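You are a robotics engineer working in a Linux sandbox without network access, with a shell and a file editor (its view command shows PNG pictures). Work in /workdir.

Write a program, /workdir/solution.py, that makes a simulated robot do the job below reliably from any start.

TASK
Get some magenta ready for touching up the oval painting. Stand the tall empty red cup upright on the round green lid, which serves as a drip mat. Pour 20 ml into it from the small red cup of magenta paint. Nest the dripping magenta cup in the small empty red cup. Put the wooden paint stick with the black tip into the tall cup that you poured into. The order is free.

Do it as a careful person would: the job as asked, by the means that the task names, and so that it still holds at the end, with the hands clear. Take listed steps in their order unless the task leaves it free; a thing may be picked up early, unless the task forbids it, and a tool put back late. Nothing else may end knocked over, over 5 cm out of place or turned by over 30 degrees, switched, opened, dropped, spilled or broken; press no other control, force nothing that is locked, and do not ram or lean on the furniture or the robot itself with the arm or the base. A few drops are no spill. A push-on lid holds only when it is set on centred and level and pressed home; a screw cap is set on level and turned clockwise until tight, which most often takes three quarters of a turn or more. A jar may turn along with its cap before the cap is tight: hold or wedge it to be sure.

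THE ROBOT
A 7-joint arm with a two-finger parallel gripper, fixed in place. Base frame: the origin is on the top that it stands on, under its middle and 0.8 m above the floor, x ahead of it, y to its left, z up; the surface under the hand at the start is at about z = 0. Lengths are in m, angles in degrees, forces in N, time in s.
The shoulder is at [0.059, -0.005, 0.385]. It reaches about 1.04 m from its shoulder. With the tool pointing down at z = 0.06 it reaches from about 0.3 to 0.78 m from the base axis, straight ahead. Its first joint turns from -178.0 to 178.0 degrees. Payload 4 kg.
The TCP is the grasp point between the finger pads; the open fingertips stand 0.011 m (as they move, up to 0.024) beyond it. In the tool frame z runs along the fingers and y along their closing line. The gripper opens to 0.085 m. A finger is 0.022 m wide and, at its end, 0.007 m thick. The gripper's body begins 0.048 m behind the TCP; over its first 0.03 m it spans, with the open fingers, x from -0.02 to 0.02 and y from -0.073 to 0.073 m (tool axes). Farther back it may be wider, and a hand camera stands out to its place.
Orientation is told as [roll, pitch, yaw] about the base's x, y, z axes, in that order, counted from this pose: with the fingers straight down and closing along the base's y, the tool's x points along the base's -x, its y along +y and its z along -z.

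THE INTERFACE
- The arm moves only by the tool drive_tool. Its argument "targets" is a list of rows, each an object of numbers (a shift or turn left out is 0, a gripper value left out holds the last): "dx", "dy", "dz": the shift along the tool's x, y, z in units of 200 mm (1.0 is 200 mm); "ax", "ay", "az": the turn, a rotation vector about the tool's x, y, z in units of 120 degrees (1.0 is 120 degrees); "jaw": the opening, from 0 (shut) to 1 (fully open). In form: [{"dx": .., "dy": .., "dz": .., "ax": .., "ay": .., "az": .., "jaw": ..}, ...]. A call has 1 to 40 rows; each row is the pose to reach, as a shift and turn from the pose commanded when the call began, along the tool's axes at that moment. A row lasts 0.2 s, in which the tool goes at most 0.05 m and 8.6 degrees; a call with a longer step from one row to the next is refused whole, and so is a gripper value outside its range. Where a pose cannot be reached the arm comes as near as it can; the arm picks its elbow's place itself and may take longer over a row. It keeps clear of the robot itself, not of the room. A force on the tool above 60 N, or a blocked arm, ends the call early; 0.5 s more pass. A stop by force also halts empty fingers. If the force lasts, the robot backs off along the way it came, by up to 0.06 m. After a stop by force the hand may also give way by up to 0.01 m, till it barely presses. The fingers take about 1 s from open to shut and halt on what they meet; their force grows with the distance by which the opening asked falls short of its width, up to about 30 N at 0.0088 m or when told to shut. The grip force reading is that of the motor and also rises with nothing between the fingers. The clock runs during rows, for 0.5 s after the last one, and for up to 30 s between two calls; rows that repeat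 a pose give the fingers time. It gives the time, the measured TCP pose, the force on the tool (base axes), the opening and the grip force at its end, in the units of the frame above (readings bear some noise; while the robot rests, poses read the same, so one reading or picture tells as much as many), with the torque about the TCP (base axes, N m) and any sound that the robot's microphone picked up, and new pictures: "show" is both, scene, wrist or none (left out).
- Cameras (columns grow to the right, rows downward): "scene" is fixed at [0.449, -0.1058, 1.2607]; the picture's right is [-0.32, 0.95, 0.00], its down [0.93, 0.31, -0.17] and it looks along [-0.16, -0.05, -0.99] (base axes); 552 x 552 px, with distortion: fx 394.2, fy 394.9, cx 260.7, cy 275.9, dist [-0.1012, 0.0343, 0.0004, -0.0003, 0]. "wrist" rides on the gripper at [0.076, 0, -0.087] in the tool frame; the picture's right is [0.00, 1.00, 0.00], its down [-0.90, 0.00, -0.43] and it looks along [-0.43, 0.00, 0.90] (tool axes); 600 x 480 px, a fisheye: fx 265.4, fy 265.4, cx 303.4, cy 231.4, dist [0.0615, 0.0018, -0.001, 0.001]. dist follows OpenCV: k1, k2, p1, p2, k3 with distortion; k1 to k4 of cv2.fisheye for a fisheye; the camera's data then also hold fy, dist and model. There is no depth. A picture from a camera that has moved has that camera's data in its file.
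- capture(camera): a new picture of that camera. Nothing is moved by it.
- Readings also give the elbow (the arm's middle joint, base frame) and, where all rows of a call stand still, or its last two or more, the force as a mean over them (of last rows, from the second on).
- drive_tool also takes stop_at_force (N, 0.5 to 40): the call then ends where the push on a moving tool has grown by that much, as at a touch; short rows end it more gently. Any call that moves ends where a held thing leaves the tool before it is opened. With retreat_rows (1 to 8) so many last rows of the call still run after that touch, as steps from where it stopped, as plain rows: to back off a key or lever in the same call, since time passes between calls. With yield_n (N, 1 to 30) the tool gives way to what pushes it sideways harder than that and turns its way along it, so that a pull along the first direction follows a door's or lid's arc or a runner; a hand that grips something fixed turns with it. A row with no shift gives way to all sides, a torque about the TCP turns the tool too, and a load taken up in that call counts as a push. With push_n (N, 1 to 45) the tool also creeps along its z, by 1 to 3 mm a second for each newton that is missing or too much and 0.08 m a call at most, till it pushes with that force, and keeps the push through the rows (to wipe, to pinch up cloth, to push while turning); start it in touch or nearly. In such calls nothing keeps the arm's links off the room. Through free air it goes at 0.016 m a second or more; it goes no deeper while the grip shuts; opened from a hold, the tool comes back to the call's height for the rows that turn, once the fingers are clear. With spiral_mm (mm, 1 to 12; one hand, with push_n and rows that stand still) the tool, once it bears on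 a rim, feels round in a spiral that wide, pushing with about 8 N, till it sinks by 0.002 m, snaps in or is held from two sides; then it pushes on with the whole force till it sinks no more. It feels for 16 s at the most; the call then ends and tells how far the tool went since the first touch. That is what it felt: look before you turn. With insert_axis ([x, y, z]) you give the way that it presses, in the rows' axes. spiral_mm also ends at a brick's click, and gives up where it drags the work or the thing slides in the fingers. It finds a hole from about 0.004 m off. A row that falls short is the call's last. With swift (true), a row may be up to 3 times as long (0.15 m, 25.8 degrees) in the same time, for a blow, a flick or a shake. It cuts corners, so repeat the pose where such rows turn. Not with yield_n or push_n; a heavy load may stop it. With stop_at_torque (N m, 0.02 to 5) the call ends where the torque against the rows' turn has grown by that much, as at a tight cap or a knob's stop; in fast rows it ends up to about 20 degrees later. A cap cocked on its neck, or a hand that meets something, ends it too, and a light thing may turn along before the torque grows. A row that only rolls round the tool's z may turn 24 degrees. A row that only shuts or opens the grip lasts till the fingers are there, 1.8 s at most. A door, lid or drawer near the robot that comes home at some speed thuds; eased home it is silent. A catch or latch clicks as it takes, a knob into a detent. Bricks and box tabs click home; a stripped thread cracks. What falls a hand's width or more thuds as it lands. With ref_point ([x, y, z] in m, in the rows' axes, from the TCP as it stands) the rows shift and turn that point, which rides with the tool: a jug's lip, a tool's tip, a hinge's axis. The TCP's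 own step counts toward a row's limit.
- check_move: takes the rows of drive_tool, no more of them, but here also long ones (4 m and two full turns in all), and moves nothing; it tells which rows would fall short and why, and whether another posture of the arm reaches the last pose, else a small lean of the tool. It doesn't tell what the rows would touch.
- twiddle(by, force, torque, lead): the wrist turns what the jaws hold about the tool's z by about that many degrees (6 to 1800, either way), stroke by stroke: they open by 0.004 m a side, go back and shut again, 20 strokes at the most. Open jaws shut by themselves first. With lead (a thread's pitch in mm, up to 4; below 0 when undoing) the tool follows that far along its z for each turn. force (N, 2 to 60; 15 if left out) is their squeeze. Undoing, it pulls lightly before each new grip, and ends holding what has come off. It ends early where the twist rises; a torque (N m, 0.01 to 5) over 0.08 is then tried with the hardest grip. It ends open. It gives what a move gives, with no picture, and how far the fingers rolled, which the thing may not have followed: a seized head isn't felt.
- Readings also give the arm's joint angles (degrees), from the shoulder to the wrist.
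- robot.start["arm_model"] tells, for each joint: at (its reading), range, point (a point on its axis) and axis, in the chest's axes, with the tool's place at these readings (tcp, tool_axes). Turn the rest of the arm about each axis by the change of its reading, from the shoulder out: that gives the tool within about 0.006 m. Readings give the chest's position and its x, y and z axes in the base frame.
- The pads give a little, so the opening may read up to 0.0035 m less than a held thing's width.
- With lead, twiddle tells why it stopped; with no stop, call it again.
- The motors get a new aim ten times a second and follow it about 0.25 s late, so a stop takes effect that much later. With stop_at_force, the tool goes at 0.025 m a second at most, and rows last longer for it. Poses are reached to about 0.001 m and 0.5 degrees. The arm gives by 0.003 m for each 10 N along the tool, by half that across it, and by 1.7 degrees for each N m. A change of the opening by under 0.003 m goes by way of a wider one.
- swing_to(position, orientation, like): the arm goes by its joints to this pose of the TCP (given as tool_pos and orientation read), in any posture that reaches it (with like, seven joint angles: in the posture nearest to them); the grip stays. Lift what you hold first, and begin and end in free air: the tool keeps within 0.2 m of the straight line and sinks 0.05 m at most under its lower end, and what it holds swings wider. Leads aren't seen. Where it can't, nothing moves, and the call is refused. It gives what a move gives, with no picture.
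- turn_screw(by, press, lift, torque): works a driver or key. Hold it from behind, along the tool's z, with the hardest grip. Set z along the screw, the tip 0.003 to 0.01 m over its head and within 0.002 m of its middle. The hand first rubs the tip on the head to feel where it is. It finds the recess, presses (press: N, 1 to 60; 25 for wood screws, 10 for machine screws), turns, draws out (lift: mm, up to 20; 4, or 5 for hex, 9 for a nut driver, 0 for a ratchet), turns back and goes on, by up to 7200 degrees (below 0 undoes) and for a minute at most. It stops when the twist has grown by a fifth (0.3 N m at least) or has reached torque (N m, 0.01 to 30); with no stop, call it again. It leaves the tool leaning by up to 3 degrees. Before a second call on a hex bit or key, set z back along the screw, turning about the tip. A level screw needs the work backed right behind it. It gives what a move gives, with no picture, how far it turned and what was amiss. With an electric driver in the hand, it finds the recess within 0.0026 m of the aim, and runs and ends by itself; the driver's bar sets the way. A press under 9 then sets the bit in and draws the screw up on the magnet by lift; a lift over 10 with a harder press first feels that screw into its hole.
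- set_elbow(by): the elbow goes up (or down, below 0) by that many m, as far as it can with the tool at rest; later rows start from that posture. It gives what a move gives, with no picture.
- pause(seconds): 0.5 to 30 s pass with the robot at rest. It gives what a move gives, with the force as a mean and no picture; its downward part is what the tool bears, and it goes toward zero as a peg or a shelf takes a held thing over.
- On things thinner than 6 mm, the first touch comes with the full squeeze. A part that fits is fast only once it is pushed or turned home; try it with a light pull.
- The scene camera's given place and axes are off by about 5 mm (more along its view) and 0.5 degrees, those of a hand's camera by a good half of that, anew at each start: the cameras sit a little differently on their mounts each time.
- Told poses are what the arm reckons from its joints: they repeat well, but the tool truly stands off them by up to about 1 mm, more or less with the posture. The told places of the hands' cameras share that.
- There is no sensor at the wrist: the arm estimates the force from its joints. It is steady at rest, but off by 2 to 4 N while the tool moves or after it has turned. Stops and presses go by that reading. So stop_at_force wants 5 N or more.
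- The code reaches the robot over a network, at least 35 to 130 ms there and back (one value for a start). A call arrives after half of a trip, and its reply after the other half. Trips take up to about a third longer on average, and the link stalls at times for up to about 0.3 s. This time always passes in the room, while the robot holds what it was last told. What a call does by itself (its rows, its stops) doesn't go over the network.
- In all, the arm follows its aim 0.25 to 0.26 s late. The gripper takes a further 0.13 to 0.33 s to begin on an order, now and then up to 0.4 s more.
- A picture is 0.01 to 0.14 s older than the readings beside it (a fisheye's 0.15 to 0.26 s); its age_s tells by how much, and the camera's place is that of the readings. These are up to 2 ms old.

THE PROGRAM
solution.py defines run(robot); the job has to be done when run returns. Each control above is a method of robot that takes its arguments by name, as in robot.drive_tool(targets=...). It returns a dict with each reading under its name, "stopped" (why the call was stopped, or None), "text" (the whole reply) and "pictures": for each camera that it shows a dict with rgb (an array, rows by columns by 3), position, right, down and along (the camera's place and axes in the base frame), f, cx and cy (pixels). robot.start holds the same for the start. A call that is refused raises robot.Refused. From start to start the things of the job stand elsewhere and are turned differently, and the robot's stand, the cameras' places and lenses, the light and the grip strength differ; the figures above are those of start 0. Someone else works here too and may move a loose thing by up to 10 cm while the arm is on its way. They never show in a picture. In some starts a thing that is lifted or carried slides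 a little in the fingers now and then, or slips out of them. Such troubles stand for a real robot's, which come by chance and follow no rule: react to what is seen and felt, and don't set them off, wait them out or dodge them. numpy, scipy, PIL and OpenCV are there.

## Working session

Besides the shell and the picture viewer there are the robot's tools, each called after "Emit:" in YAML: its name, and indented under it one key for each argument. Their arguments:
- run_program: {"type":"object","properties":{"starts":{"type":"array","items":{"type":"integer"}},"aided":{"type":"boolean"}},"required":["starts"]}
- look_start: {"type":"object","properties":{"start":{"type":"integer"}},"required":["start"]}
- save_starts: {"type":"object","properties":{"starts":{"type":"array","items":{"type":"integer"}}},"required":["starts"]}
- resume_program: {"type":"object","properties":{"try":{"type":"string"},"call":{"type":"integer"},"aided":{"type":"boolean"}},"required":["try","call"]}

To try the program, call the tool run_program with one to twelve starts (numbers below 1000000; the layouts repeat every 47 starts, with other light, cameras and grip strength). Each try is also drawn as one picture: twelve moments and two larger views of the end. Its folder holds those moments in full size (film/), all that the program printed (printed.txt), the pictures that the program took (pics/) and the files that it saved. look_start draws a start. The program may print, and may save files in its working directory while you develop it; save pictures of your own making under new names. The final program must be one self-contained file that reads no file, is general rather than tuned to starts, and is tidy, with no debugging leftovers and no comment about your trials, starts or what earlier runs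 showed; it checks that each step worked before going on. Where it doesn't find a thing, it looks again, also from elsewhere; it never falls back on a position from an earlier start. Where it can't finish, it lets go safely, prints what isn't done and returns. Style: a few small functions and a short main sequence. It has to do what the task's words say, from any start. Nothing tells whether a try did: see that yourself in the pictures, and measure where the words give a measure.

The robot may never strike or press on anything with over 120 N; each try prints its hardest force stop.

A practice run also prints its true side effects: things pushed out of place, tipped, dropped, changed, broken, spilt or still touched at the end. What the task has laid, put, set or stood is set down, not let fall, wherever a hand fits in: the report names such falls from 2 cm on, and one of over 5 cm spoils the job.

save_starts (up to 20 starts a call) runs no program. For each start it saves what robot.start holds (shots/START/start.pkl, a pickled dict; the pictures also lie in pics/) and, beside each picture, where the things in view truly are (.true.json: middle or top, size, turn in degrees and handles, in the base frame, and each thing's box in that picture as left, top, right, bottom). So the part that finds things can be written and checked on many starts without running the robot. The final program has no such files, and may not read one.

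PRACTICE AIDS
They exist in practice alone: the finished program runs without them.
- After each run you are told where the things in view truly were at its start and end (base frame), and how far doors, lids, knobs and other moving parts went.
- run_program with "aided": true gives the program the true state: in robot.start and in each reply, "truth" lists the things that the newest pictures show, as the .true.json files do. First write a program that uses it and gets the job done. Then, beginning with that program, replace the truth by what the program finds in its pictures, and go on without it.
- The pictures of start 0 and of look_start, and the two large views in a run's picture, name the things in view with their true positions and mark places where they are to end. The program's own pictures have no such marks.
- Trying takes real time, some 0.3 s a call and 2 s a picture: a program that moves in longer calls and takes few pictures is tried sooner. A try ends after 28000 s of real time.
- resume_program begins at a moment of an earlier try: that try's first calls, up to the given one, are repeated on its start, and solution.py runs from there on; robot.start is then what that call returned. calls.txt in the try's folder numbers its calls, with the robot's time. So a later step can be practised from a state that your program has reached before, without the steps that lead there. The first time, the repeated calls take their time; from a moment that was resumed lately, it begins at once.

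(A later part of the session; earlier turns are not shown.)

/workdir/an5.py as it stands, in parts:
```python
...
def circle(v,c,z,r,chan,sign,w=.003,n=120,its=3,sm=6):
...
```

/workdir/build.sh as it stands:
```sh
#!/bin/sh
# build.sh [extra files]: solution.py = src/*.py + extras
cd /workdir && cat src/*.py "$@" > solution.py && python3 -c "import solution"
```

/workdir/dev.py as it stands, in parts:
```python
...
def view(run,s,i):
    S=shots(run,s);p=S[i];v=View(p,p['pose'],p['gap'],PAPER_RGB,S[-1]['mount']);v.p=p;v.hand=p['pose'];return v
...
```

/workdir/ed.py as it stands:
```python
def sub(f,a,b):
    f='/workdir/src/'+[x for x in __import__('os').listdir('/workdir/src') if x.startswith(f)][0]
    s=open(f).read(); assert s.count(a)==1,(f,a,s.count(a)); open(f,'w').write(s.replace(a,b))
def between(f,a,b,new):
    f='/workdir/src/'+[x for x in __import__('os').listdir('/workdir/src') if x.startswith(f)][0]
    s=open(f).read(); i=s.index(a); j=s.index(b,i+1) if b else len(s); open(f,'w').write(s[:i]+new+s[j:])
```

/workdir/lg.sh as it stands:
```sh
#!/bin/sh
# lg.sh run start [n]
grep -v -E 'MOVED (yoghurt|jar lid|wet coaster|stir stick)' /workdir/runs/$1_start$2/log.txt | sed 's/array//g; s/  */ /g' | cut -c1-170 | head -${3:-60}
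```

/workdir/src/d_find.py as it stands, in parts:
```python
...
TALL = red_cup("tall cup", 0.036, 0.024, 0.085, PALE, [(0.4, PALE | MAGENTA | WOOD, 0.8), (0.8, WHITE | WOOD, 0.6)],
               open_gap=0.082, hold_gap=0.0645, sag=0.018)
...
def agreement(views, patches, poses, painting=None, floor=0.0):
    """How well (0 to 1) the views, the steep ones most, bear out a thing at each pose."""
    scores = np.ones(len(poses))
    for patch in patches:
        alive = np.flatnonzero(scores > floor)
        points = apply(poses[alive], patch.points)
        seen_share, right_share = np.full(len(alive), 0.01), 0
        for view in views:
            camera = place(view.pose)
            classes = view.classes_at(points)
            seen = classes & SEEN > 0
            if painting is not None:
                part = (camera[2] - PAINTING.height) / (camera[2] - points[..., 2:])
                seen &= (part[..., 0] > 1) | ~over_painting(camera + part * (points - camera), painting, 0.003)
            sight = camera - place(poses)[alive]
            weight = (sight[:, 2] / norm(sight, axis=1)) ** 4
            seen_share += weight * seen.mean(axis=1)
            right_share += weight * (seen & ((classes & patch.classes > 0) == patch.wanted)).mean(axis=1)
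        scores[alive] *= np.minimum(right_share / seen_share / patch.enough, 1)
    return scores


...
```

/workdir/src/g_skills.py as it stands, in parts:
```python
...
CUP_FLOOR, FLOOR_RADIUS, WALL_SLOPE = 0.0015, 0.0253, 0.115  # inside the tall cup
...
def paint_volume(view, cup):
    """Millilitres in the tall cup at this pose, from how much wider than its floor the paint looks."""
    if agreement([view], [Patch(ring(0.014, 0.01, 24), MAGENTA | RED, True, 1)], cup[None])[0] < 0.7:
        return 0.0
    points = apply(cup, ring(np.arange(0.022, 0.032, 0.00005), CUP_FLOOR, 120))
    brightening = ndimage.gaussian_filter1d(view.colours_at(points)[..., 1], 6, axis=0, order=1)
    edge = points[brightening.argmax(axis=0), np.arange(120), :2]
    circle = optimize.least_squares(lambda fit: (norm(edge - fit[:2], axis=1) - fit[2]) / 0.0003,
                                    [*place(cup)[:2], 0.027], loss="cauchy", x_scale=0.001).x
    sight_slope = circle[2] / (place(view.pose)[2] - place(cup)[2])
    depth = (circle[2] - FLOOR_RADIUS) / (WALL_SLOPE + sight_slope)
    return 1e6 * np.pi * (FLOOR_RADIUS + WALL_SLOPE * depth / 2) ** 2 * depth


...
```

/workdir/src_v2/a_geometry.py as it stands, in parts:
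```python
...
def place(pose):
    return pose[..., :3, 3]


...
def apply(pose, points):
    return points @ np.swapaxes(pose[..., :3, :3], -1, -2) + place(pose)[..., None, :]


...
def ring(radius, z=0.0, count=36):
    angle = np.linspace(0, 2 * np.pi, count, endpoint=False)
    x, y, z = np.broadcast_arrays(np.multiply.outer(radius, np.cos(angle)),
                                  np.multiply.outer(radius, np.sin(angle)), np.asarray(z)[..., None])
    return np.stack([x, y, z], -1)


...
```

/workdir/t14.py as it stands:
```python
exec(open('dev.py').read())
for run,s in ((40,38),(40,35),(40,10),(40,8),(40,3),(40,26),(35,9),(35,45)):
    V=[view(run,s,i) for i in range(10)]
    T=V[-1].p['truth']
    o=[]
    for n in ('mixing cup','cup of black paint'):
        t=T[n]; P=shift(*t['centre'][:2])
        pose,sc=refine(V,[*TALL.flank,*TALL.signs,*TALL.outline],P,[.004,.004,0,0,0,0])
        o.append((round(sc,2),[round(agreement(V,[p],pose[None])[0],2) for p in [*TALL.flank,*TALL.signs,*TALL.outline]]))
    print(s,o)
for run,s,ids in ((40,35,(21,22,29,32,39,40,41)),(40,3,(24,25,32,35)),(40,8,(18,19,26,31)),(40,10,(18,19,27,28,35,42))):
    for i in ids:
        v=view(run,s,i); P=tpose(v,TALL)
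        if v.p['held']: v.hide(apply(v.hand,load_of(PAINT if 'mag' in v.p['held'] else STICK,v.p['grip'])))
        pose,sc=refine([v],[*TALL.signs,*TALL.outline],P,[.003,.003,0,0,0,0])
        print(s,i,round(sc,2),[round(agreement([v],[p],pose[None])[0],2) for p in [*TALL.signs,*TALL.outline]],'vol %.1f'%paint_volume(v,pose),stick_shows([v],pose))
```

```bash
cd /workdir; time python3 t8.py 'runs/01[89]_*/pics.pkl'
```

```text
runs/018_start0/pics.pkl
 take  0.28/ -66/6   0.27/ -70/6   0.27/ -74/6   0.28/ -78/7 
 job   0.00/  -6/20  0.00/  -6/18  0.00/  -7/18  0.00/  -7/17
 take  0.00/ -14/34  0.00/  -7/33  0.00/ -28/33  0.00/ -32/33  0.00/ -36/32
 job   0.03/ -77/22  0.03/ -97/28  0.00/  56/33  0.00/ -56/30  0.00/ -57/24
 job   0.00/  33/20  0.00/ -20/19      -         0.15/-124/15  0.11/-116/16
 take  0.40/ 145/1   0.63/ 153/1   0.83/ 160/1   1.14/ 163/1   0.32/ -20/1   0.22/ -27/1   0.20/ -35/1 
 job  10.87/ 111/5   0.01/  90/14  0.01/ -84/16  0.01/  81/17  0.00/ -49/18  0.00/ -55/16 10.84/ -69/5 
 5s
runs/018_start10/pics.pkl
 take  0.24/ -80/9   0.25/ -85/8   0.26/ -90/8   0.33/-111/7 
 job   0.00/ -46/15  0.00/ -48/14  0.00/ -50/14  0.00/ -52/14
 take  0.31/   7/21  0.28/   8/23  0.27/  -1/21  0.27/  -1/23  0.28/  24/22
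 job   0.11/ 101/12  0.42/ 140/6       -         0.29/   7/8   0.00/ -26/14
 job   4.44/ -41/33  4.44/ -45/33  5.75/ -49/33  4.67/ 135/33  4.71/ 139/33
 take  0.15/ -39/1   0.00/ -45/1   0.23/ 135/1   0.30/ 141/1   0.44/ 146/1 
 job  10.85/ 113/6   0.04/ 102/12  0.00/   7/14 10.74/ -67/8       -       
 5s
runs/018_start26/pics.pkl
 take  0.12/ -39/10  0.12/ -42/9   0.13/ -45/10  0.14/ -74/8 
 job   1.32/ 159/3   1.34/ 161/4   1.36/ 162/5   1.38/ 163/6 
 take  0.04/  71/29  0.05/  60/34  0.05/  67/33  0.05/  76/32  0.06/ -80/25
 job   0.50/ -25/10  0.37/ -34/13  3.35/ -17/9   0.61/ 137/5   0.44/ 142/7 
 job   0.00/ -16/19  0.01/  -2/17      -         0.20/ 127/13  0.13/ 119/15
 take  0.35/ 148/1   0.44/ 154/1   0.55/ 161/1   0.60/ 164/1   0.00/ -16/1   0.00/ -19/1   0.00/ -26/1   0.03/ -32/1 
 job       -         0.82/ -26/6   0.09/ -57/13  0.11/ -61/12  0.26/ 119/8   0.27/ 123/9   0.52/ 136/6       -       
 6s
runs/018_start35/pics.pkl
 take  8.40/  -9/2   2.97/  -9/3   0.87/ -10/3   0.71/ -10/3 
 job   3.23/ 126/19  3.26/ 130/18  3.29/ 133/9   3.32/ 135/10
 take  0.00/  37/34  0.00/  41/34  0.00/  45/33  0.00/  49/32  0.00/  55/32
 job   0.00/ -41/19  0.00/ -38/36  0.02/ -44/40  0.03/  43/30  0.05/  47/27
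 job   0.00/ -25/34  0.00/ -28/33  0.00/ -32/33  0.00/ -37/33  0.00/  62/32
 take  0.48/-142/1   0.35/-147/1   0.40/-152/1   0.49/-158/1   0.38/  22/1   0.00/  28/1   0.00/  33/1   0.01/  38/1 
 job       -        10.80/ -57/5   0.32/ -43/7   0.20/  58/25  0.35/-115/19  0.44/-120/15 10.97/ 123/5       -       
 8s
runs/018_start38/pics.pkl
 take      -             -         2.38/  -2/1   1.07/ -16/2 
 job   0.09/ 108/19  0.12/ 114/19  0.15/ 119/19  0.15/ 117/16
 take  0.02/ -37/34  0.02/ -50/34  0.02/ -55/33  0.02/ -60/32  0.02/ -66/32
 job   0.00/ -39/30  0.00/  34/39  0.01/  40/42  0.02/  42/33  0.04/  45/30
 job   3.61/ -40/33  3.59/ -44/33  3.57/ -50/33  3.56/ -56/33  3.57/ -63/32
 take  0.54/ 161/1   0.60/ 165/1   0.05/ -10/1   0.00/ -11/1   0.00/ -15/1   0.00/ -19/1   0.49/ -23/1 
 job  10.77/ -64/6   0.00/ -56/14  0.10/-105/19  0.13/ 115/19  0.16/ 115/14 10.91/ 116/6       -       
 6s
runs/018_start8/pics.pkl
 take  0.00/  20/10  0.00/  20/10  0.00/  21/10  0.00/  22/10
 job   0.03/ -92/21  0.05/ -98/22  0.08/-104/21  0.08/ 103/21
 take  0.03/ -11/34  0.03/ -12/34  0.04/ -14/33  0.04/ -15/32  0.06/ -17/32
 job   0.00/ -47/37  0.00/ -42/42  0.00/  34/49  0.00/ -28/47  0.00/ -36/37
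 job   0.00/  51/30  0.00/  39/34  0.00/  55/33  0.00/ -41/32  0.00/  71/26
 take  0.00/   4/1   0.00/   4/1   0.01/   5/1 
 job   0.11/ 106/13 10.84/ 100/5       -       
 6s
runs/019_start15/pics.pkl
 take  0.00/   6/8   0.00/  19/8   0.00/  20/9   0.00/  21/10
 job   0.06/ 101/21  0.08/ 106/20  0.08/ 104/20  0.10/ 108/11
 take  0.00/  66/26  0.00/  41/34  0.00/  -5/33  0.00/  -6/32  0.00/  -7/28
 job   0.00/ -49/27  0.00/ -39/40  0.00/ -35/46  0.00/  32/46  0.01/ -39/34
 job   0.00/  17/33  0.00/  19/33  0.00/  21/33  0.00/  23/33  0.00/  26/33
 take  0.29/ -28/1   0.00/ -31/1   0.00/ -36/1   0.00/ -48/1   0.35/ -58/1   0.59/ 132/1   0.32/ 144/1   0.38/ 149/1   0.44/ 152/1 
 job       -        10.78/ -74/6   0.00/ -63/7   0.00/  53/23  0.00/  45/26  0.07/  99/20  0.10/ 104/14 10.84/  98/6       -       
 7s
runs/019_start3/pics.pkl
 take  0.00/  18/13  0.00/  19/13  0.00/  20/13  0.00/  20/13
 job   0.01/ -74/24  0.01/ -79/24  0.02/ -85/24  0.02/  84/20
 take  0.00/  -2/33  0.00/  -2/33  0.00/  -2/33  0.00/  -2/33  0.00/  -2/32
 job   0.00/ -79/40  0.00/  49/42  0.00/  44/42  0.00/ -36/47  0.00/ -25/45
 job   0.00/  37/34  0.00/  40/34  0.00/  44/33  0.00/  48/32  0.00/  53/32
 take  1.64/  12/1  14.98/  14/1   5.01/  25/1   5.25/-155/1 
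 job       -        10.95/ -83/7   0.00/  55/19  0.02/ -81/19
 5s
runs/019_start45/pics.pkl
 take  0.00/  18/13  0.00/  18/13  0.00/  19/13  0.00/  20/13
 job   0.15/ 120/16  0.19/ 125/17  0.23/ 129/17  0.25/ 132/9 
 take  0.00/  46/34  0.00/  -6/33  0.00/  -7/33  0.00/  -7/32  0.00/  -8/32
 job   0.01/ -28/19  0.03/ -15/24  0.45/-140/12  0.31/ 143/17  0.30/ 140/17
 job   0.04/ -71/33  0.04/  73/33  0.04/  78/33  0.05/  84/33  0.06/  90/32
 take  0.13/   7/1   0.00/   8/1   0.00/  11/1   0.00/  14/1   0.33/  17/1   0.76/-163/1 
 job  10.77/ -49/6   0.00/ -50/9   0.00/  35/24  0.00/  22/22  0.00/  27/20  0.17/ 116/15
 6s
runs/019_start9/pics.pkl
 take  0.00/ -56/13  0.00/ -60/10  0.00/ -64/10  0.00/ -68/10
 job   0.00/  -1/19  0.00/  -1/19  0.00/  -1/17  0.00/  -1/17
 take  0.00/  40/34  0.00/  43/33  0.00/  47/33  0.00/  51/32  0.00/  56/32
 job   0.04/  82/20  0.04/ 101/24  0.00/ -75/31  0.00/  17/27  0.00/ -52/23
 job   0.01/   9/33  0.01/   9/33  0.01/  11/33  0.01/  12/33  0.01/  14/33
 take  0.24/-107/1   0.09/-116/1   0.14/-124/1   0.24/-137/1   0.30/-142/1   0.00/  38/1   0.00/  43/1   0.00/  56/1   0.00/  64/1   0.02/  73/1 
 job       -        10.86/ 104/8   0.02/  94/14  0.00/ -81/15  0.01/  85/16  0.00/ -40/19  0.00/ -44/17  0.00/ -50/15 10.83/ -76/8       -       
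 7s
real	5m30.865s
user	5m14.384s
sys	0m37.902s
```

```bash
cd /workdir; python3 - <<'E'
from ed import *
sub('g','''    edge = points[brightening.argmax(axis=0), np.arange(120), :2]
''','''    edge = points[brightening.argmax(axis=0), np.arange(120)]
    at_mouth = points[100] + (camera - points[100]) * TALL.height / height
    edge = edge[norm((at_mouth - place(cup))[:, :2], axis=1) < TALL.radius - 0.003, :2]
''')
sub('g','''    points = apply(cup, ring(np.arange(0.022''','''    camera = place(view.pose)
    height = camera[2] - place(cup)[2]
    points = apply(cup, ring(np.arange(0.022''')
sub('g','''    sight_slope = circle[2] / (place(view.pose)[2] - place(cup)[2])
    depth = (circle[2] - FLOOR_RADIUS) / (WALL_SLOPE + sight_slope)
''','''    depth = (circle[2] - FLOOR_RADIUS) / (WALL_SLOPE + circle[2] / height)
''')
E
./build.sh dbg.py; python3 t14.py | sed 's/np.float64//g' | grep -v 'vol 0.0' | tail -7
```

```text
45 [((0.92), [(1.0), (1.0), (1.0), (0.97), (0.95)]), ((0.09), [(1.0), (0.75), (0.53), (0.32), (0.71)])]
35 32 0.92 [(1.0), (1.0), (0.95), (0.96)] vol 14.5 False
35 39 0.94 [(1.0), (1.0), (0.97), (0.97)] vol 15.1 False
3 35 0.75 [(1.0), (1.0), (0.99), (0.76)] vol 18.7 False
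8 31 0.78 [(1.0), (1.0), (0.92), (0.85)] vol 9.3 False
10 28 0.98 [(1.0), (1.0), (0.99), (0.99)] vol 2.1 False
10 35 0.98 [(1.0), (1.0), (0.99), (0.99)] vol 2.8 False
```

Emit:
run_program:
  starts: [8,10,26,38,88,61,83,63,79,60,68,84]
  aided: true

```text
start 8: the program ran to its end; ended at 289 s after 149 calls; force stops 0; side effects: none; picture: runs/041_start8/film.png
truly, at the start (base frame, m): mixing cup middle [0.875, -0.219, 0.043], turned 25.0 degrees; tub lid middle [0.219, -0.301, 0.005], turned 21.0 degrees; cup of magenta paint middle [0.547, -0.054, 0.024], turned 126.0 degrees; spare paint cup middle [0.351, -0.203, 0.024], turned -169.0 degrees; paint stick middle [0.455, -0.445, 0.001], turned 45.0 degrees; oval painting middle [0.347, 0.039, 0.063], turned -60.0 degrees; yoghurt pot middle [0.558, 0.11, 0.03], turned 98.0 degrees
truly, at the end (base frame, m): mixing cup middle [0.222, -0.304, 0.053], turned -95.0 degrees; tub lid middle [0.219, -0.301, 0.005], turned 21.0 degrees; cup of magenta paint middle [0.351, -0.205, 0.053], turned 164.0 degrees; spare paint cup middle [0.351, -0.205, 0.024], turned -168.0 degrees; paint stick middle [0.241, -0.306, 0.078], turned 85.0 degrees; yoghurt pot middle [0.308, -0.014, 0.03], turned -145.0 degrees
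truly, parts that move: blower switch slides from 0 (shut) to 9 (open) mm: 0 at the start, 0 to 0 on the way, 0 at the end; spinner platter turns from 0 (shut) to 360 (open) degrees: 0 at the start, 0 to 0 on the way, 0 at the end; medium pump slides from 0 (shut) to 13 (open) mm: -0 at the start, -0 to -0 on the way, -0 at the end; small spray bottle trigger turns from 0 (shut) to 20 (open) degrees: -0 at the start, -0 to -0 on the way, -0 at the end; kitchen scale tare button slides from 0 (shut) to 2 (open) mm: -0 at the start, -0 to -0 on the way, -0 at the end; dial turns from 0 (shut) to 355 (open) degrees: 0 at the start, 0 to 0 on the way, 0 at the end

start 10: the program ran to its end; ended at 472 s after 250 calls; force stops 0; side effects: none; picture: runs/041_start10/film.png
truly, at the start (base frame, m): mixing cup middle [0.492, 0.034, 0.043], turned -124.0 degrees; tub lid middle [-0.017, 0.751, 0.005], turned -58.0 degrees; cup of magenta paint middle [0.216, 0.458, 0.024], turned -16.0 degrees; spare paint cup middle [0.164, 0.533, 0.024], turned 127.0 degrees; paint stick middle [0.092, 0.434, 0.001], turned -52.0 degrees; medium pump middle [0.6, -0.01, 0.196], slid to -0.0 (shut 0.0, open 0.013); small spray bottle trigger middle [0.299, -0.05, 0.18], turned to -0.0 degrees (shut 0.0, open 20.0); kitchen roll middle [0.685, 0.15, 0.115], turned -90.0 degrees; small spray bottle middle [0.33, -0.05, 0.112], turned 0.0 degrees; cup of yellow paint middle [0.385, 0.325, 0.024], turned -160.0 degrees; sponge middle [0.524, 0.311, 0.016]; cup of purple paint middle [0.295, 0.32, 0.024], turned -159.0 degrees; medium jug middle [0.62, -0.01, 0.082], turned -90.0 degrees; kitchen scale middle [0.24, 0.13, 0.009], turned -90.0 degrees; stick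 pot middle [0.65, 0.31, 0.049], turned -90.0 degrees; cup of black paint middle [0.185, 0.305, 0.043], turned -90.0 degrees
truly, at the end (base frame, m): mixing cup middle [-0.021, 0.753, 0.053], turned -14.0 degrees; tub lid middle [-0.017, 0.751, 0.005], turned -58.0 degrees; cup of magenta paint middle [0.144, 0.519, 0.053], turned -45.0 degrees; spare paint cup middle [0.144, 0.519, 0.024], turned 128.0 degrees; paint stick middle [0.093, 0.433, 0.001], turned -52.0 degrees; cup of black paint middle [0.185, 0.305, 0.043], turned -90.0 degrees; cup of purple paint middle [0.295, 0.32, 0.024], turned -159.0 degrees; oval painting middle [0.273, 0.686, 0.063], turned -103.0 degrees; cup of yellow paint middle [0.385, 0.325, 0.024], turned -160.0 degrees
truly, parts that move: medium pump slides from 0 (shut) to 13 (open) mm: -0 at the start, -0 to -0 on the way, -0 at the end; small spray bottle trigger turns from 0 (shut) to 20 (open) degrees: -0 at the start, -0 to -0 on the way, -0 at the end; dial turns from 0 (shut) to 355 (open) degrees: 0 at the start, 0 to 0 on the way, 0 at the end; kitchen scale tare button slides from 0 (shut) to 2 (open) mm: -0 at the start, -0 to -0 on the way, -0 at the end
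pour_paint: the hand met something on its way in
add_stick: the hand has no clear way there
add_stick: the hand has no clear way there
add_stick: the hand has no clear way there
Not done: add_stick

start 26: the program ran to its end; ended at 306 s after 192 calls; force stops 0; side effects: none; picture: runs/041_start26/film.png
truly, at the start (base frame, m): mixing cup middle [0.41, -0.463, 0.043], turned 25.0 degrees; tub lid middle [0.032, 0.254, 0.005], turned -64.0 degrees; cup of magenta paint middle [0.397, -0.103, 0.024], turned -22.0 degrees; spare paint cup middle [0.03, -0.241, 0.024], turned -38.0 degrees; paint stick middle [-0.075, -0.39, 0.001], turned -46.0 degrees; kitchen roll middle [0.685, -0.35, 0.115], turned -90.0 degrees; sponge middle [0.524, -0.189, 0.016]; medium pump middle [0.6, -0.51, 0.196], slid to -0.0 (shut 0.0, open 0.013); cup of yellow paint middle [0.385, -0.175, 0.024], turned -160.0 degrees; stick pot middle [0.65, -0.19, 0.049], turned -90.0 degrees; cup of purple paint middle [0.295, -0.18, 0.024], turned -159.0 degrees; small spray bottle trigger middle [0.299, -0.55, 0.18], turned to -0.0 degrees (shut 0.0, open 20.0); medium jug middle [0.62, -0.51, 0.082], turned -90.0 degrees; small spray bottle middle [0.33, -0.55, 0.112], turned 0.0 degrees; cup of black paint middle [0.185, -0.195, 0.043], turned -90.0 degrees; kitchen scale middle [0.24, -0.37, 0.009], turned -90.0 degrees
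truly, at the end (base frame, m): mixing cup middle [0.406, -0.464, 0.043], turned 26.0 degrees; tub lid middle [0.032, 0.254, 0.005], turned -64.0 degrees; cup of magenta paint middle [0.397, -0.103, 0.024], turned -22.0 degrees; spare paint cup middle [0.03, -0.241, 0.024], turned -38.0 degrees; paint stick middle [-0.075, -0.39, 0.001], turned -46.0 degrees; small spray bottle trigger middle [0.299, -0.55, 0.18], turned to -0.0 degrees (shut 0.0, open 20.0); medium pump middle [0.6, -0.51, 0.196], slid to -0.0 (shut 0.0, open 0.013); small spray bottle middle [0.33, -0.55, 0.112], turned 0.0 degrees; kitchen scale middle [0.24, -0.37, 0.009], turned -90.0 degrees; cup of yellow paint middle [0.385, -0.175, 0.024], turned -160.0 degrees; cup of purple paint middle [0.295, -0.18, 0.024], turned -159.0 degrees; cup of black paint middle [0.185, -0.195, 0.043], turned -90.0 degrees; kitchen roll middle [0.685, -0.35, 0.115], turned -90.0 degrees; sponge middle [0.524, -0.189, 0.016]; kitchen scale tare button middle [0.154, -0.425, 0.019], slid to -0.0 (shut 0.0, open 0.002); dial middle [0.18, -0.54, 0.048], turned to 0.0 degrees (shut 0.0, open 355.0)
truly, parts that move: medium pump slides from 0 (shut) to 13 (open) mm: -0 at the start, -0 to -0 on the way, -0 at the end; small spray bottle trigger turns from 0 (shut) to 20 (open) degrees: -0 at the start, -0 to -0 on the way, -0 at the end; kitchen scale tare button slides from 0 (shut) to 2 (open) mm: -0 at the start, -0 to -0 on the way, -0 at the end; dial turns from 0 (shut) to 355 (open) degrees: 0 at the start, 0 to 0 on the way, 0 at the end; blower switch slides from 0 (shut) to 9 (open) mm: 0 at the start, 0 to 0 on the way, 0 at the end
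stand_tall_cup: the hand has no clear way there
stand_tall_cup: the hand has no clear way there
stand_tall_cup: the hand has no clear way there
Not done: stand_tall_cup, pour_paint, nest_cups, add_stick

start 38: the program ran to its end; ended at 551 s after 295 calls; force stops 0; side effects: none; picture: runs/041_start38/film.png
truly, at the start (base frame, m): mixing cup middle [0.977, -0.306, 0.043], turned 34.0 degrees; tub lid middle [0.25, -0.218, 0.005], turned -12.0 degrees; cup of magenta paint middle [0.547, -0.136, 0.024], turned 37.0 degrees; spare paint cup middle [0.441, -0.143, 0.024], turned 45.0 degrees; paint stick middle [0.342, -0.372, 0.001], turned 23.0 degrees; cup of black paint middle [0.552, -0.29, 0.043], turned -45.0 degrees; oval painting middle [0.347, 0.039, 0.063], turned -60.0 degrees; cup of purple paint middle [0.619, -0.201, 0.024], turned -114.0 degrees
truly, at the end (base frame, m): mixing cup middle [0.254, -0.22, 0.053], turned 76.0 degrees; tub lid middle [0.25, -0.218, 0.005], turned -12.0 degrees; cup of magenta paint middle [0.446, -0.163, 0.053], turned -42.0 degrees; spare paint cup middle [0.446, -0.163, 0.024], turned 40.0 degrees; paint stick middle [0.108, -0.245, 0.001], turned -98.0 degrees; cup of black paint middle [0.552, -0.29, 0.043], turned -45.0 degrees; cup of purple paint middle [0.619, -0.201, 0.024], turned -114.0 degrees
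truly, parts that move: blower switch slides from 0 (shut) to 9 (open) mm: 0 at the start, 0 to 0 on the way, 0 at the end; spinner platter turns from 0 (shut) to 360 (open) degrees: 0 at the start, 0 to 0 on the way, 0 at the end; kitchen scale tare button slides from 0 (shut) to 2 (open) mm: -0 at the start, -0 to -0 on the way, -0 at the end; medium pump slides from 0 (shut) to 13 (open) mm: -0 at the start, -0 to -0 on the way, -0 at the end; small spray bottle trigger turns from 0 (shut) to 20 (open) degrees: -0 at the start, -0 to -0 on the way, -0 at the end; dial turns from 0 (shut) to 355 (open) degrees: 0 at the start, 0 to 0 on the way, 0 at the end; spinner knob turns from 0 (shut) to 90 (open) degrees: 0 at the start, 0 to 0 on the way, 0 at the end
add_stick: stopped in row 1: the held thing left the tool; the commanded pose is now the measured one
add_stick: stopped in row 18: the held thing left the tool; the commanded pose is now the measured one
add_stick: stopped in row 25: the held thing left the tool; the commanded pose is now the measured one
Not done: add_stick

start 88: the program ran to its end; ended at 313 s after 152 calls; force stops 0; side effects: none; picture: runs/041_start88/film.png
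truly, at the start (base frame, m): mixing cup middle [0.864, -0.333, 0.043], turned 86.0 degrees; tub lid middle [0.084, -0.21, 0.005], turned -30.0 degrees; cup of magenta paint middle [0.648, -0.104, 0.024], turned -167.0 degrees; spare paint cup middle [0.299, -0.416, 0.024], turned -76.0 degrees; paint stick middle [0.55, -0.66, 0.001], turned 29.0 degrees; oval painting middle [0.347, -0.032, 0.063], turned -60.0 degrees; yoghurt pot middle [0.558, 0.039, 0.03], turned 98.0 degrees; yoghurt pot middle [0.526, 0.168, 0.03], turned 161.0 degrees
truly, at the end (base frame, m): mixing cup middle [0.081, -0.212, 0.053], turned 106.0 degrees; tub lid middle [0.084, -0.21, 0.005], turned -30.0 degrees; cup of magenta paint middle [0.299, -0.418, 0.051], turned 143.0 degrees; spare paint cup middle [0.299, -0.418, 0.024], turned -74.0 degrees; paint stick middle [0.099, -0.212, 0.078], turned 89.0 degrees
truly, parts that move: blower switch slides from 0 (shut) to 9 (open) mm: 0 at the start, 0 to 0 on the way, 0 at the end; spinner platter turns from 0 (shut) to 360 (open) degrees: 0 at the start, 0 to 0 on the way, 0 at the end; spinner knob turns from 0 (shut) to 90 (open) degrees: 0 at the start, 0 to 0 on the way, 0 at the end; medium pump slides from 0 (shut) to 13 (open) mm: -0 at the start, -0 to -0 on the way, -0 at the end; small spray bottle trigger turns from 0 (shut) to 20 (open) degrees: -0 at the start, -0 to -0 on the way, -0 at the end; kitchen scale tare button slides from 0 (shut) to 2 (open) mm: -0 at the start, -0 to -0 on the way, -0 at the end; dial turns from 0 (shut) to 355 (open) degrees: 0 at the start, 0 to 0 on the way, 0 at the end

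start 61: the program ran to its end; ended at 299 s after 150 calls; force stops 0; side effects: none; picture: runs/041_start61/film.png
truly, at the start (base frame, m): mixing cup middle [0.852, -0.233, 0.043], turned 26.0 degrees; tub lid middle [0.108, -0.244, 0.005], turned 31.0 degrees; cup of magenta paint middle [0.496, -0.152, 0.024], turned 155.0 degrees; spare paint cup middle [0.474, -0.363, 0.024], turned 169.0 degrees; paint stick middle [0.409, -0.464, 0.001], turned 149.0 degrees; cup of black paint middle [0.552, -0.29, 0.043], turned -45.0 degrees; cup of purple paint middle [0.619, -0.202, 0.024], turned -114.0 degrees; cup of yellow paint middle [0.679, -0.134, 0.024], turned -115.0 degrees; kitchen scale middle [0.714, -0.375, 0.009], turned -45.0 degrees
truly, at the end (base frame, m): mixing cup middle [0.11, -0.248, 0.053], turned 26.0 degrees; tub lid middle [0.108, -0.244, 0.005], turned 31.0 degrees; cup of magenta paint middle [0.474, -0.363, 0.053], turned -165.0 degrees; spare paint cup middle [0.474, -0.363, 0.024], turned 168.0 degrees; paint stick middle [0.094, -0.239, 0.078], turned -118.0 degrees
truly, parts that move: blower switch slides from 0 (shut) to 9 (open) mm: 0 at the start, 0 to 0 on the way, 0 at the end; spinner platter turns from 0 (shut) to 360 (open) degrees: 0 at the start, 0 to 0 on the way, 0 at the end; medium pump slides from 0 (shut) to 13 (open) mm: -0 at the start, -0 to -0 on the way, -0 at the end; small spray bottle trigger turns from 0 (shut) to 20 (open) degrees: -0 at the start, -0 to -0 on the way, -0 at the end; kitchen scale tare button slides from 0 (shut) to 2 (open) mm: -0 at the start, -0 to -0 on the way, -0 at the end; dial turns from 0 (shut) to 355 (open) degrees: 0 at the start, 0 to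 0 on the way, 0 at the end

start 83: the program ran to its end; ended at 489 s after 278 calls; force stops 0; side effects: stick black was dropped, not set down; picture: runs/041_start83/film.png
truly, at the start (base frame, m): mixing cup middle [-0.003, -0.445, 0.043], turned -55.0 degrees; tub lid middle [0.689, -0.041, 0.005], turned 114.0 degrees; cup of magenta paint middle [0.507, -0.163, 0.024], turned 134.0 degrees; spare paint cup middle [0.379, -0.209, 0.024], turned -96.0 degrees; paint stick middle [0.419, -0.014, 0.001], turned -18.0 degrees; cup of purple paint middle [0.32, -0.295, 0.024], turned 111.0 degrees; cup of yellow paint middle [0.325, -0.385, 0.024], turned 110.0 degrees; cup of black paint middle [0.305, -0.185, 0.043], turned 180.0 degrees; yoghurt pot middle [0.583, -0.473, 0.03], turned -37.0 degrees; oval painting middle [0.682, -0.273, 0.063], turned 165.0 degrees; sponge middle [0.31, -0.524, 0.016]
truly, at the end (base frame, m): mixing cup middle [0.691, -0.042, 0.053], turned 106.0 degrees; tub lid middle [0.689, -0.041, 0.005], turned 114.0 degrees; cup of magenta paint middle [0.38, -0.21, 0.053], turned -176.0 degrees; spare paint cup middle [0.38, -0.21, 0.024], turned -97.0 degrees; paint stick middle [0.618, -0.049, 0.001], turned -166.0 degrees; yoghurt pot middle [0.672, -0.208, 0.03], turned 80.0 degrees; cup of black paint middle [0.305, -0.185, 0.043], turned 180.0 degrees; oval painting middle [0.682, -0.273, 0.063], turned 165.0 degrees
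truly, parts that move: small spray bottle trigger turns from 0 (shut) to 20 (open) degrees: -0 at the start, -0 to -0 on the way, -0 at the end; medium pump slides from 0 (shut) to 13 (open) mm: -0 at the start, -0 to -0 on the way, -0 at the end; kitchen scale tare button slides from 0 (shut) to 2 (open) mm: -0 at the start, -0 to -0 on the way, -0 at the end; dial turns from 0 (shut) to 355 (open) degrees: 0 at the start, 0 to 0 on the way, 0 at the end
add_stick: stopped in row 22: the held thing left the tool; the commanded pose is now the measured one
add_stick: stopped in row 17: the held thing left the tool; the commanded pose is now the measured one
add_stick: stopped in row 7: the held thing left the tool; the commanded pose is now the measured one
Not done: add_stick

start 63: the program ran to its end; ended at 357 s after 180 calls; force stops 0; side effects: cup magenta tipped; spilled 13 ml or g; something was spilt; picture: runs/041_start63/film.png
truly, at the start (base frame, m): mixing cup middle [0.94, -0.176, 0.043], turned 38.0 degrees; tub lid middle [0.193, -0.278, 0.005], turned -119.0 degrees; cup of magenta paint middle [0.779, -0.187, 0.024], turned -60.0 degrees; spare paint cup middle [0.393, -0.17, 0.024], turned 98.0 degrees; paint stick middle [0.373, -0.286, 0.001], turned 134.0 degrees; oval painting middle [0.347, 0.039, 0.063], turned -60.0 degrees; yoghurt pot middle [0.558, 0.11, 0.03], turned 98.0 degrees; cup of purple paint middle [0.619, -0.201, 0.024], turned -114.0 degrees; cup of yellow paint middle [0.679, -0.134, 0.024], turned -115.0 degrees; cup of black paint middle [0.552, -0.29, 0.043], turned -45.0 degrees
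truly, at the end (base frame, m): mixing cup middle [0.192, -0.28, 0.053], turned 39.0 degrees; tub lid middle [0.194, -0.278, 0.005], turned -119.0 degrees; cup of magenta paint middle [0.795, -0.189, 0.02], turned -99.0 degrees; spare paint cup middle [0.393, -0.18, 0.024], turned 101.0 degrees; paint stick middle [0.373, -0.286, 0.001], turned 134.0 degrees; cup of black paint middle [0.552, -0.29, 0.043], turned -45.0 degrees; cup of purple paint middle [0.619, -0.201, 0.024], turned -114.0 degrees; oval painting middle [0.347, 0.039, 0.063], turned -60.0 degrees; cup of yellow paint middle [0.679, -0.134, 0.024], turned -115.0 degrees; yoghurt pot middle [0.558, 0.11, 0.03], turned 98.0 degrees
truly, parts that move: blower switch slides from 0 (shut) to 9 (open) mm: 0 at the start, 0 to 0 on the way, 0 at the end; spinner platter turns from 0 (shut) to 360 (open) degrees: 0 at the start, 0 to 0 on the way, 0 at the end; kitchen scale tare button slides from 0 (shut) to 2 (open) mm: -0 at the start, -0 to -0 on the way, -0 at the end; medium pump slides from 0 (shut) to 13 (open) mm: -0 at the start, -0 to -0 on the way, -0 at the end; small spray bottle trigger turns from 0 (shut) to 20 (open) degrees: -0 at the start, -0 to -0 on the way, -0 at the end; dial turns from 0 (shut) to 355 (open) degrees: 0 at the start, 0 to 0 on the way, 0 at the end; spinner knob turns from 0 (shut) to 90 (open) degrees: 0 at the start, 0 to 0 on the way, 0 at the end
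nest_cups: the magenta cup does not sink into the empty one
nest_cups: the magenta cup does not sink into the empty one
nest_cups: the magenta cup does not sink into the empty one
Not done: nest_cups, add_stick

start 79: the program ran to its end; ended at 322 s after 170 calls; force stops 0; side effects: none; picture: runs/041_start79/film.png
truly, at the start (base frame, m): mixing cup middle [0.146, -0.536, 0.043], turned -161.0 degrees; tub lid middle [0.762, 0.012, 0.005], turned -2.0 degrees; cup of magenta paint middle [0.419, -0.329, 0.024], turned 118.0 degrees; spare paint cup middle [0.264, -0.096, 0.024], turned -2.0 degrees; paint stick middle [0.492, 0.106, 0.001], turned 116.0 degrees; cup of black paint middle [0.305, -0.185, 0.043], turned 180.0 degrees
truly, at the end (base frame, m): mixing cup middle [0.762, 0.011, 0.053], turned -52.0 degrees; tub lid middle [0.762, 0.012, 0.005], turned -2.0 degrees; cup of magenta paint middle [0.264, -0.095, 0.053], turned 138.0 degrees; spare paint cup middle [0.264, -0.095, 0.024], turned -2.0 degrees; paint stick middle [0.492, 0.106, 0.001], turned 116.0 degrees
truly, parts that move: small spray bottle trigger turns from 0 (shut) to 20 (open) degrees: -0 at the start, -0 to -0 on the way, -0 at the end; medium pump slides from 0 (shut) to 13 (open) mm: -0 at the start, -0 to -0 on the way, -0 at the end; dial turns from 0 (shut) to 355 (open) degrees: 0 at the start, 0 to 0 on the way, 0 at the end; kitchen scale tare button slides from 0 (shut) to 2 (open) mm: -0 at the start, -0 to -0 on the way, -0 at the end
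add_stick: the paint stick is no longer where it was
add_stick: the paint stick is no longer where it was
add_stick: the paint stick is no longer where it was
Not done: add_stick

start 60: the program ran to its end; ended at 282 s after 148 calls; force stops 0; side effects: none; picture: runs/041_start60/film.png
truly, at the start (base frame, m): mixing cup middle [0.022, -0.495, 0.043], turned -150.0 degrees; tub lid middle [0.732, 0.076, 0.005], turned 68.0 degrees; cup of magenta paint middle [0.474, -0.273, 0.024], turned -19.0 degrees; spare paint cup middle [0.454, -0.374, 0.024], turned -82.0 degrees; paint stick middle [0.432, -0.096, 0.001], turned 88.0 degrees; cup of black paint middle [0.305, -0.185, 0.043], turned 180.0 degrees; cup of purple paint middle [0.32, -0.295, 0.024], turned 111.0 degrees; cup of yellow paint middle [0.325, -0.385, 0.024], turned 110.0 degrees; oval painting middle [0.682, -0.273, 0.063], turned 165.0 degrees
truly, at the end (base frame, m): mixing cup middle [0.73, 0.074, 0.053], turned -9.0 degrees; tub lid middle [0.732, 0.076, 0.005], turned 68.0 degrees; cup of magenta paint middle [0.453, -0.38, 0.053], turned -41.0 degrees; spare paint cup middle [0.453, -0.38, 0.024], turned -88.0 degrees; paint stick middle [0.747, 0.067, 0.078], turned 63.0 degrees; oval painting middle [0.682, -0.273, 0.063], turned 165.0 degrees; cup of black paint middle [0.305, -0.185, 0.043], turned 180.0 degrees
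truly, parts that move: small spray bottle trigger turns from 0 (shut) to 20 (open) degrees: -0 at the start, -0 to -0 on the way, -0 at the end; medium pump slides from 0 (shut) to 13 (open) mm: -0 at the start, -0 to -0 on the way, -0 at the end; dial turns from 0 (shut) to 355 (open) degrees: 0 at the start, 0 to 0 on the way, 0 at the end; kitchen scale tare button slides from 0 (shut) to 2 (open) mm: -0 at the start, -0 to -0 on the way, -0 at the end

start 68: the program ran to its end; ended at 303 s after 150 calls; force stops 0; side effects: none; picture: runs/041_start68/film.png
truly, at the start (base frame, m): mixing cup middle [0.818, -0.219, 0.043], turned 52.0 degrees; tub lid middle [0.193, -0.199, 0.005], turned -145.0 degrees; cup of magenta paint middle [0.473, -0.135, 0.024], turned 30.0 degrees; spare paint cup middle [0.323, -0.177, 0.024], turned 4.0 degrees; paint stick middle [0.471, -0.554, 0.001], turned 73.0 degrees; cup of purple paint middle [0.583, -0.166, 0.024], turned -114.0 degrees; cup of yellow paint middle [0.644, -0.099, 0.024], turned -115.0 degrees; cup of black paint middle [0.516, -0.254, 0.043], turned -45.0 degrees; oval painting middle [0.311, 0.074, 0.063], turned -60.0 degrees; yoghurt pot middle [0.523, 0.145, 0.03], turned 98.0 degrees; sponge middle [0.752, -0.011, 0.016]
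truly, at the end (base frame, m): mixing cup middle [0.201, -0.198, 0.053], turned -78.0 degrees; tub lid middle [0.193, -0.199, 0.005], turned -145.0 degrees; cup of magenta paint middle [0.319, -0.178, 0.053], turned 64.0 degrees; spare paint cup middle [0.319, -0.178, 0.024], turned 5.0 degrees; paint stick middle [0.219, -0.194, 0.078], turned 103.0 degrees; yoghurt pot middle [0.272, 0.021, 0.03], turned -145.0 degrees
truly, parts that move: blower switch slides from 0 (shut) to 9 (open) mm: 0 at the start, 0 to 0 on the way, 0 at the end; kitchen scale tare button slides from 0 (shut) to 2 (open) mm: -0 at the start, -0 to -0 on the way, -0 at the end; medium pump slides from 0 (shut) to 13 (open) mm: -0 at the start, -0 to -0 on the way, -0 at the end; small spray bottle trigger turns from 0 (shut) to 20 (open) degrees: -0 at the start, -0 to -0 on the way, -0 at the end; dial turns from 0 (shut) to 355 (open) degrees: 0 at the start, 0 to 0 on the way, 0 at the end

start 84: the program ran to its end; ended at 377 s after 204 calls; force stops 0; side effects: green lid was pushed out of place; picture: runs/041_start84/film.png
truly, at the start (base frame, m): mixing cup middle [0.896, -0.323, 0.043], turned 120.0 degrees; tub lid middle [0.354, -0.143, 0.005], turned 41.0 degrees; cup of magenta paint middle [0.702, 0.028, 0.024], turned 112.0 degrees; spare paint cup middle [0.532, -0.109, 0.024], turned -103.0 degrees; paint stick middle [0.26, -0.409, 0.001], turned 17.0 degrees; cup of black paint middle [0.552, -0.29, 0.043], turned -45.0 degrees
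truly, at the end (base frame, m): mixing cup middle [0.301, -0.217, 0.053], turned 170.0 degrees; tub lid middle [0.3, -0.213, 0.005], turned 41.0 degrees; cup of magenta paint middle [0.533, -0.112, 0.053], turned 109.0 degrees; spare paint cup middle [0.533, -0.112, 0.024], turned -103.0 degrees; paint stick middle [0.319, -0.212, 0.078], turned 105.0 degrees; yoghurt pot middle [0.308, -0.014, 0.03], turned -145.0 degrees; oval painting middle [0.347, 0.039, 0.063], turned -60.0 degrees
truly, parts that move: blower switch slides from 0 (shut) to 9 (open) mm: 0 at the start, 0 to 0 on the way, 0 at the end; spinner platter turns from 0 (shut) to 360 (open) degrees: 0 at the start, 0 to 0 on the way, 0 at the end; medium pump slides from 0 (shut) to 13 (open) mm: -0 at the start, -0 to -0 on the way, -0 at the end; small spray bottle trigger turns from 0 (shut) to 20 (open) degrees: -0 at the start, -0 to -0 on the way, -0 at the end; kitchen scale tare button slides from 0 (shut) to 2 (open) mm: -0 at the start, -0 to -0 on the way, -0 at the end; dial turns from 0 (shut) to 355 (open) degrees: 0 at the start, 0 to 0 on the way, 0 at the end; spinner knob turns from 0 (shut) to 90 (open) degrees: 0 at the start, 0 to 0 on the way, 0 at the end
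```

```bash
cd /workdir
for s in 38 83 79 10; do echo "=== $s"; ./lg.sh 041 $s 200 | awk '/search paint stick/{n++} n>=2' | cut -c1-150| head -24; done
```

```text
=== 38
 274.6 search paint stick pic 33 0.82 (([ 0.6, 1.2, -1. ]), 0)
 282.6 approach #0/6 cost 1.09 swivel -10 tilt -30 q [-51 78 25 37 -26 99 0] spin
 282.6 confirm paint stick pic 34 True 0.47 (([ 0.6, -0.8, -1. ]), 0)
 289.8 stop: stopped in row 10: the force on the tool changed by as much as was ask [0.3616, -0.4181, 0.0262]
 293.2 took paint stick 0.0184 15.6 real 54s
 295.8 hold paint stick pic 35 gap 0.0184 score 0.05 -> 0.07 [-20.2 0.5 -0. ] [-0. 0.7 0.3] err (([ 1. , -0.8, -0.8]), 0) 
 304.9 approach #0/72 cost 0.10 swivel 103 tilt 36 q [-94 13 -1 127 -28 54 133] spin
 304.9 hold paint stick pic 36 gap 0.0184 score 0.47 -> 0.34 [-1.7 -0.4 0. ] [-0. -3.1 1.8] err (([1.8, 1.4, 0.7]), 55) 
 304.9 confirm tall cup pic 36 True 0.98 (([-1.2, 1.6, -0.5]), 0)
 308.6 TEXT heard: thud
 308.6 stop: stopped in row 1: the held thing left the tool; the commanded pose is [0.2474, -0.2199, 0.2626]
 313.6 released
 326.8 unwind
 332.0 search paint stick pic 38 0.10 (([ 16. , -51.9, -1. ]), 0)
 368.1 search paint stick pic 48 0.66 (([-0.1, 4.9, -1. ]), 0)
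 383.5 search paint stick pic 50 0.75 (([-0.6, 2.6, -1. ]), 0)
 388.6 unwind
 396.6 approach #0/2 cost 12.24 swivel -34 tilt -30 q [-73 48 -6 132 -22 28 -9] 
 396.6 confirm paint stick pic 51 True 0.91 (([ 0. , 2.9, -1. ]), 0)
 403.8 stop: stopped in row 10: the force on the tool changed by as much as was ask [0.2045, -0.1018, 0.0263]
 407.4 took paint stick 0.0184 15.7 real 37s
 410.0 hold paint stick pic 52 gap 0.0184 score 0.16 -> 0.23 [19.8 -0.7 0. ] [ 0. -6.5 0.1] err (([-0.2, 2.9, -0.6]), 1) 
 415.3 stop: stopped in row 18: the held thing left the tool; the commanded pose is [0.2793, -0.1904, 0.1948]
 415.3 approach TROUBLE stopped in row 18: the held thing left the tool; the commanded pose is now the measured one
=== 83
 242.9 search paint stick pic 32 0.86 (([ 0.1, -1.1, -1. ]), 0)
 246.4 unwind
 255.3 approach #0/7 cost 0.19 swivel 107 tilt 30 q [-67 57 -38 120 8 22 105] 
 255.3 confirm paint stick pic 33 True 0.89 (([-0.1, -2.2, -1. ]), 0)
 262.4 stop: stopped in row 10: the force on the tool changed by as much as was ask [0.404, -0.0633, 0.0258]
 265.4 took paint stick 0.0184 12.1 real 48s
 268.0 hold paint stick pic 34 gap 0.0184 score 0.64 -> 0.71 [ 2.8 -2.7 -0. ] [0. 2.8 1.7] err (([-1.4, -2.2, 0.7]), 2) 
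 274.3 stop: stopped in row 22: the held thing left the tool; the commanded pose is [0.4983, -0.0447, 0.1784]
 274.3 approach TROUBLE stopped in row 22: the held thing left the tool; the commanded pose is now the measured one
 279.4 released
 288.1 unwind
 293.7 search paint stick pic 36 0.00 -
 330.5 search paint stick pic 46 0.73 (([ 0.3, -0.9, -1. ]), 0)
 342.6 search paint stick pic 48 0.44 (([-1. , -0.7, -1. ]), 0)
 380.2 search paint stick pic 58 0.68 (([-1. , -0.3, -1. ]), 0)
 392.9 search paint stick pic 60 0.84 (([-0.3, -0.6, -1. ]), 0)
 401.4 approach #0/8 cost 0.19 swivel 33 tilt 30 q [-45 54 -30 138 -6 -31 51] 
 401.4 confirm paint stick pic 61 True 0.93 (([-1.7, -1.2, -1. ]), 0)
 408.5 stop: stopped in row 10: the force on the tool changed by as much as was ask [0.4968, -0.0635, 0.0256]
 412.0 took paint stick 0.0184 13.5 real 41s
 414.6 hold paint stick pic 62 gap 0.0184 score 0.71 -> 0.69 [ 4.1 -1.3 0. ] [-0. 0.4 0.5] err (([-2. , -0.1, -0.8]), 1) 
 420.3 TEXT heard: thud
 420.3 stop: stopped in row 17: the held thing left the tool; the commanded pose is [0.5402, -0.0442, 0.1794]
 420.3 approach TROUBLE stopped in row 17: the held thing left the tool; the commanded pose is now the measured one
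=== 79
 250.8 search paint stick pic 32 0.76 (([ 0.7, -0.8, -1. ]), 0)
 258.4 approach #0/5 cost 0.95 swivel 8 tilt -30 q [17 74 -3 44 7 92 6] spin
 258.4 confirm paint stick pic 33 False 0.11 (([ 0.7, -0.8, -1. ]), 0)
 258.4 grasp TROUBLE the paint stick is no longer where it was
 269.1 unwind
 274.0 search paint stick pic 35 0.77 (([ 1.5, -0.8, -1. ]), 0)
 282.4 approach #0/5 cost 0.95 swivel 8 tilt -30 q [20 74 9 44 -4 92 11] spin
 282.4 confirm paint stick pic 36 False 0.06 (([ 1.5, -0.8, -1. ]), 0)
 282.4 grasp TROUBLE the paint stick is no longer where it was
 293.9 unwind
 298.8 search paint stick pic 38 0.65 (([ 1.6, -0.6, -1. ]), 0)
 306.5 approach #0/5 cost 0.95 swivel 8 tilt -30 q [20 74 8 44 -3 92 10] spin
 306.5 confirm paint stick pic 39 False 0.06 (([ 1.6, -0.6, -1. ]), 0)
 306.5 grasp TROUBLE the paint stick is no longer where it was
 317.3 unwind
 321.8 unwind
 321.8 real 1367s
=== 10
 317.1 search paint stick pic 36 0.73 (([-0.1, -1.4, -1. ]), 0)
 320.9 unwind
 327.6 approach #0/3 cost 0.90 swivel -45 tilt -15 q [ 80 48 -3 102 -13 41 -33] 
 327.6 confirm paint stick pic 37 True 0.96 (([ 0.3, -0.9, -1. ]), 0)
 334.2 stop: stopped in row 9: the force on the tool changed by as much as was aske [0.0518, 0.4019, 0.0254]
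 337.0 took paint stick 0.0184 10.6 real 32s
 339.6 hold paint stick pic 38 gap 0.0184 score 0.66 -> 0.72 [17.9 -0.9 -0. ] [-0. -2.3 0.5] err (([-1. , -0.5, -1.2]), 1) 
 339.6 approach TROUBLE the hand has no clear way there
 353.4 released
 362.0 unwind
 368.6 search paint stick pic 40 0.73 (([-0.7, -1.6, -1. ]), 0)
 372.1 unwind
 379.2 approach #0/4 cost 0.88 swivel -45 tilt -15 q [ 80 48 -3 103 -12 41 -33] 
 379.2 confirm paint stick pic 41 True 0.93 (([-0.1, -0.7, -1. ]), 0)
 386.1 stop: stopped in row 10: the force on the tool changed by as much as was ask [0.0527, 0.402, 0.0254]
 389.4 took paint stick 0.018 10.7 real 33s
 392.0 hold paint stick pic 42 gap 0.018 score 0.68 -> 0.71 [20.4 -0.4 0. ] [-0. -2. 0.3] err (([ 0.5, -0.6, -1. ]), 0) 
 392.0 approach TROUBLE the hand has no clear way there
 406.2 released
 414.9 unwind
 421.6 search paint stick pic 44 0.75 (([ 0.3, -0.9, -1. ]), 0)
 425.1 unwind
 432.4 approach #0/4 cost 0.85 swivel -45 tilt -15 q [ 80 48 -3 102 -12 41 -34] 
 432.4 confirm paint stick pic 45 True 0.95 (([ 0.5, -1. , -1. ]), 0)
```

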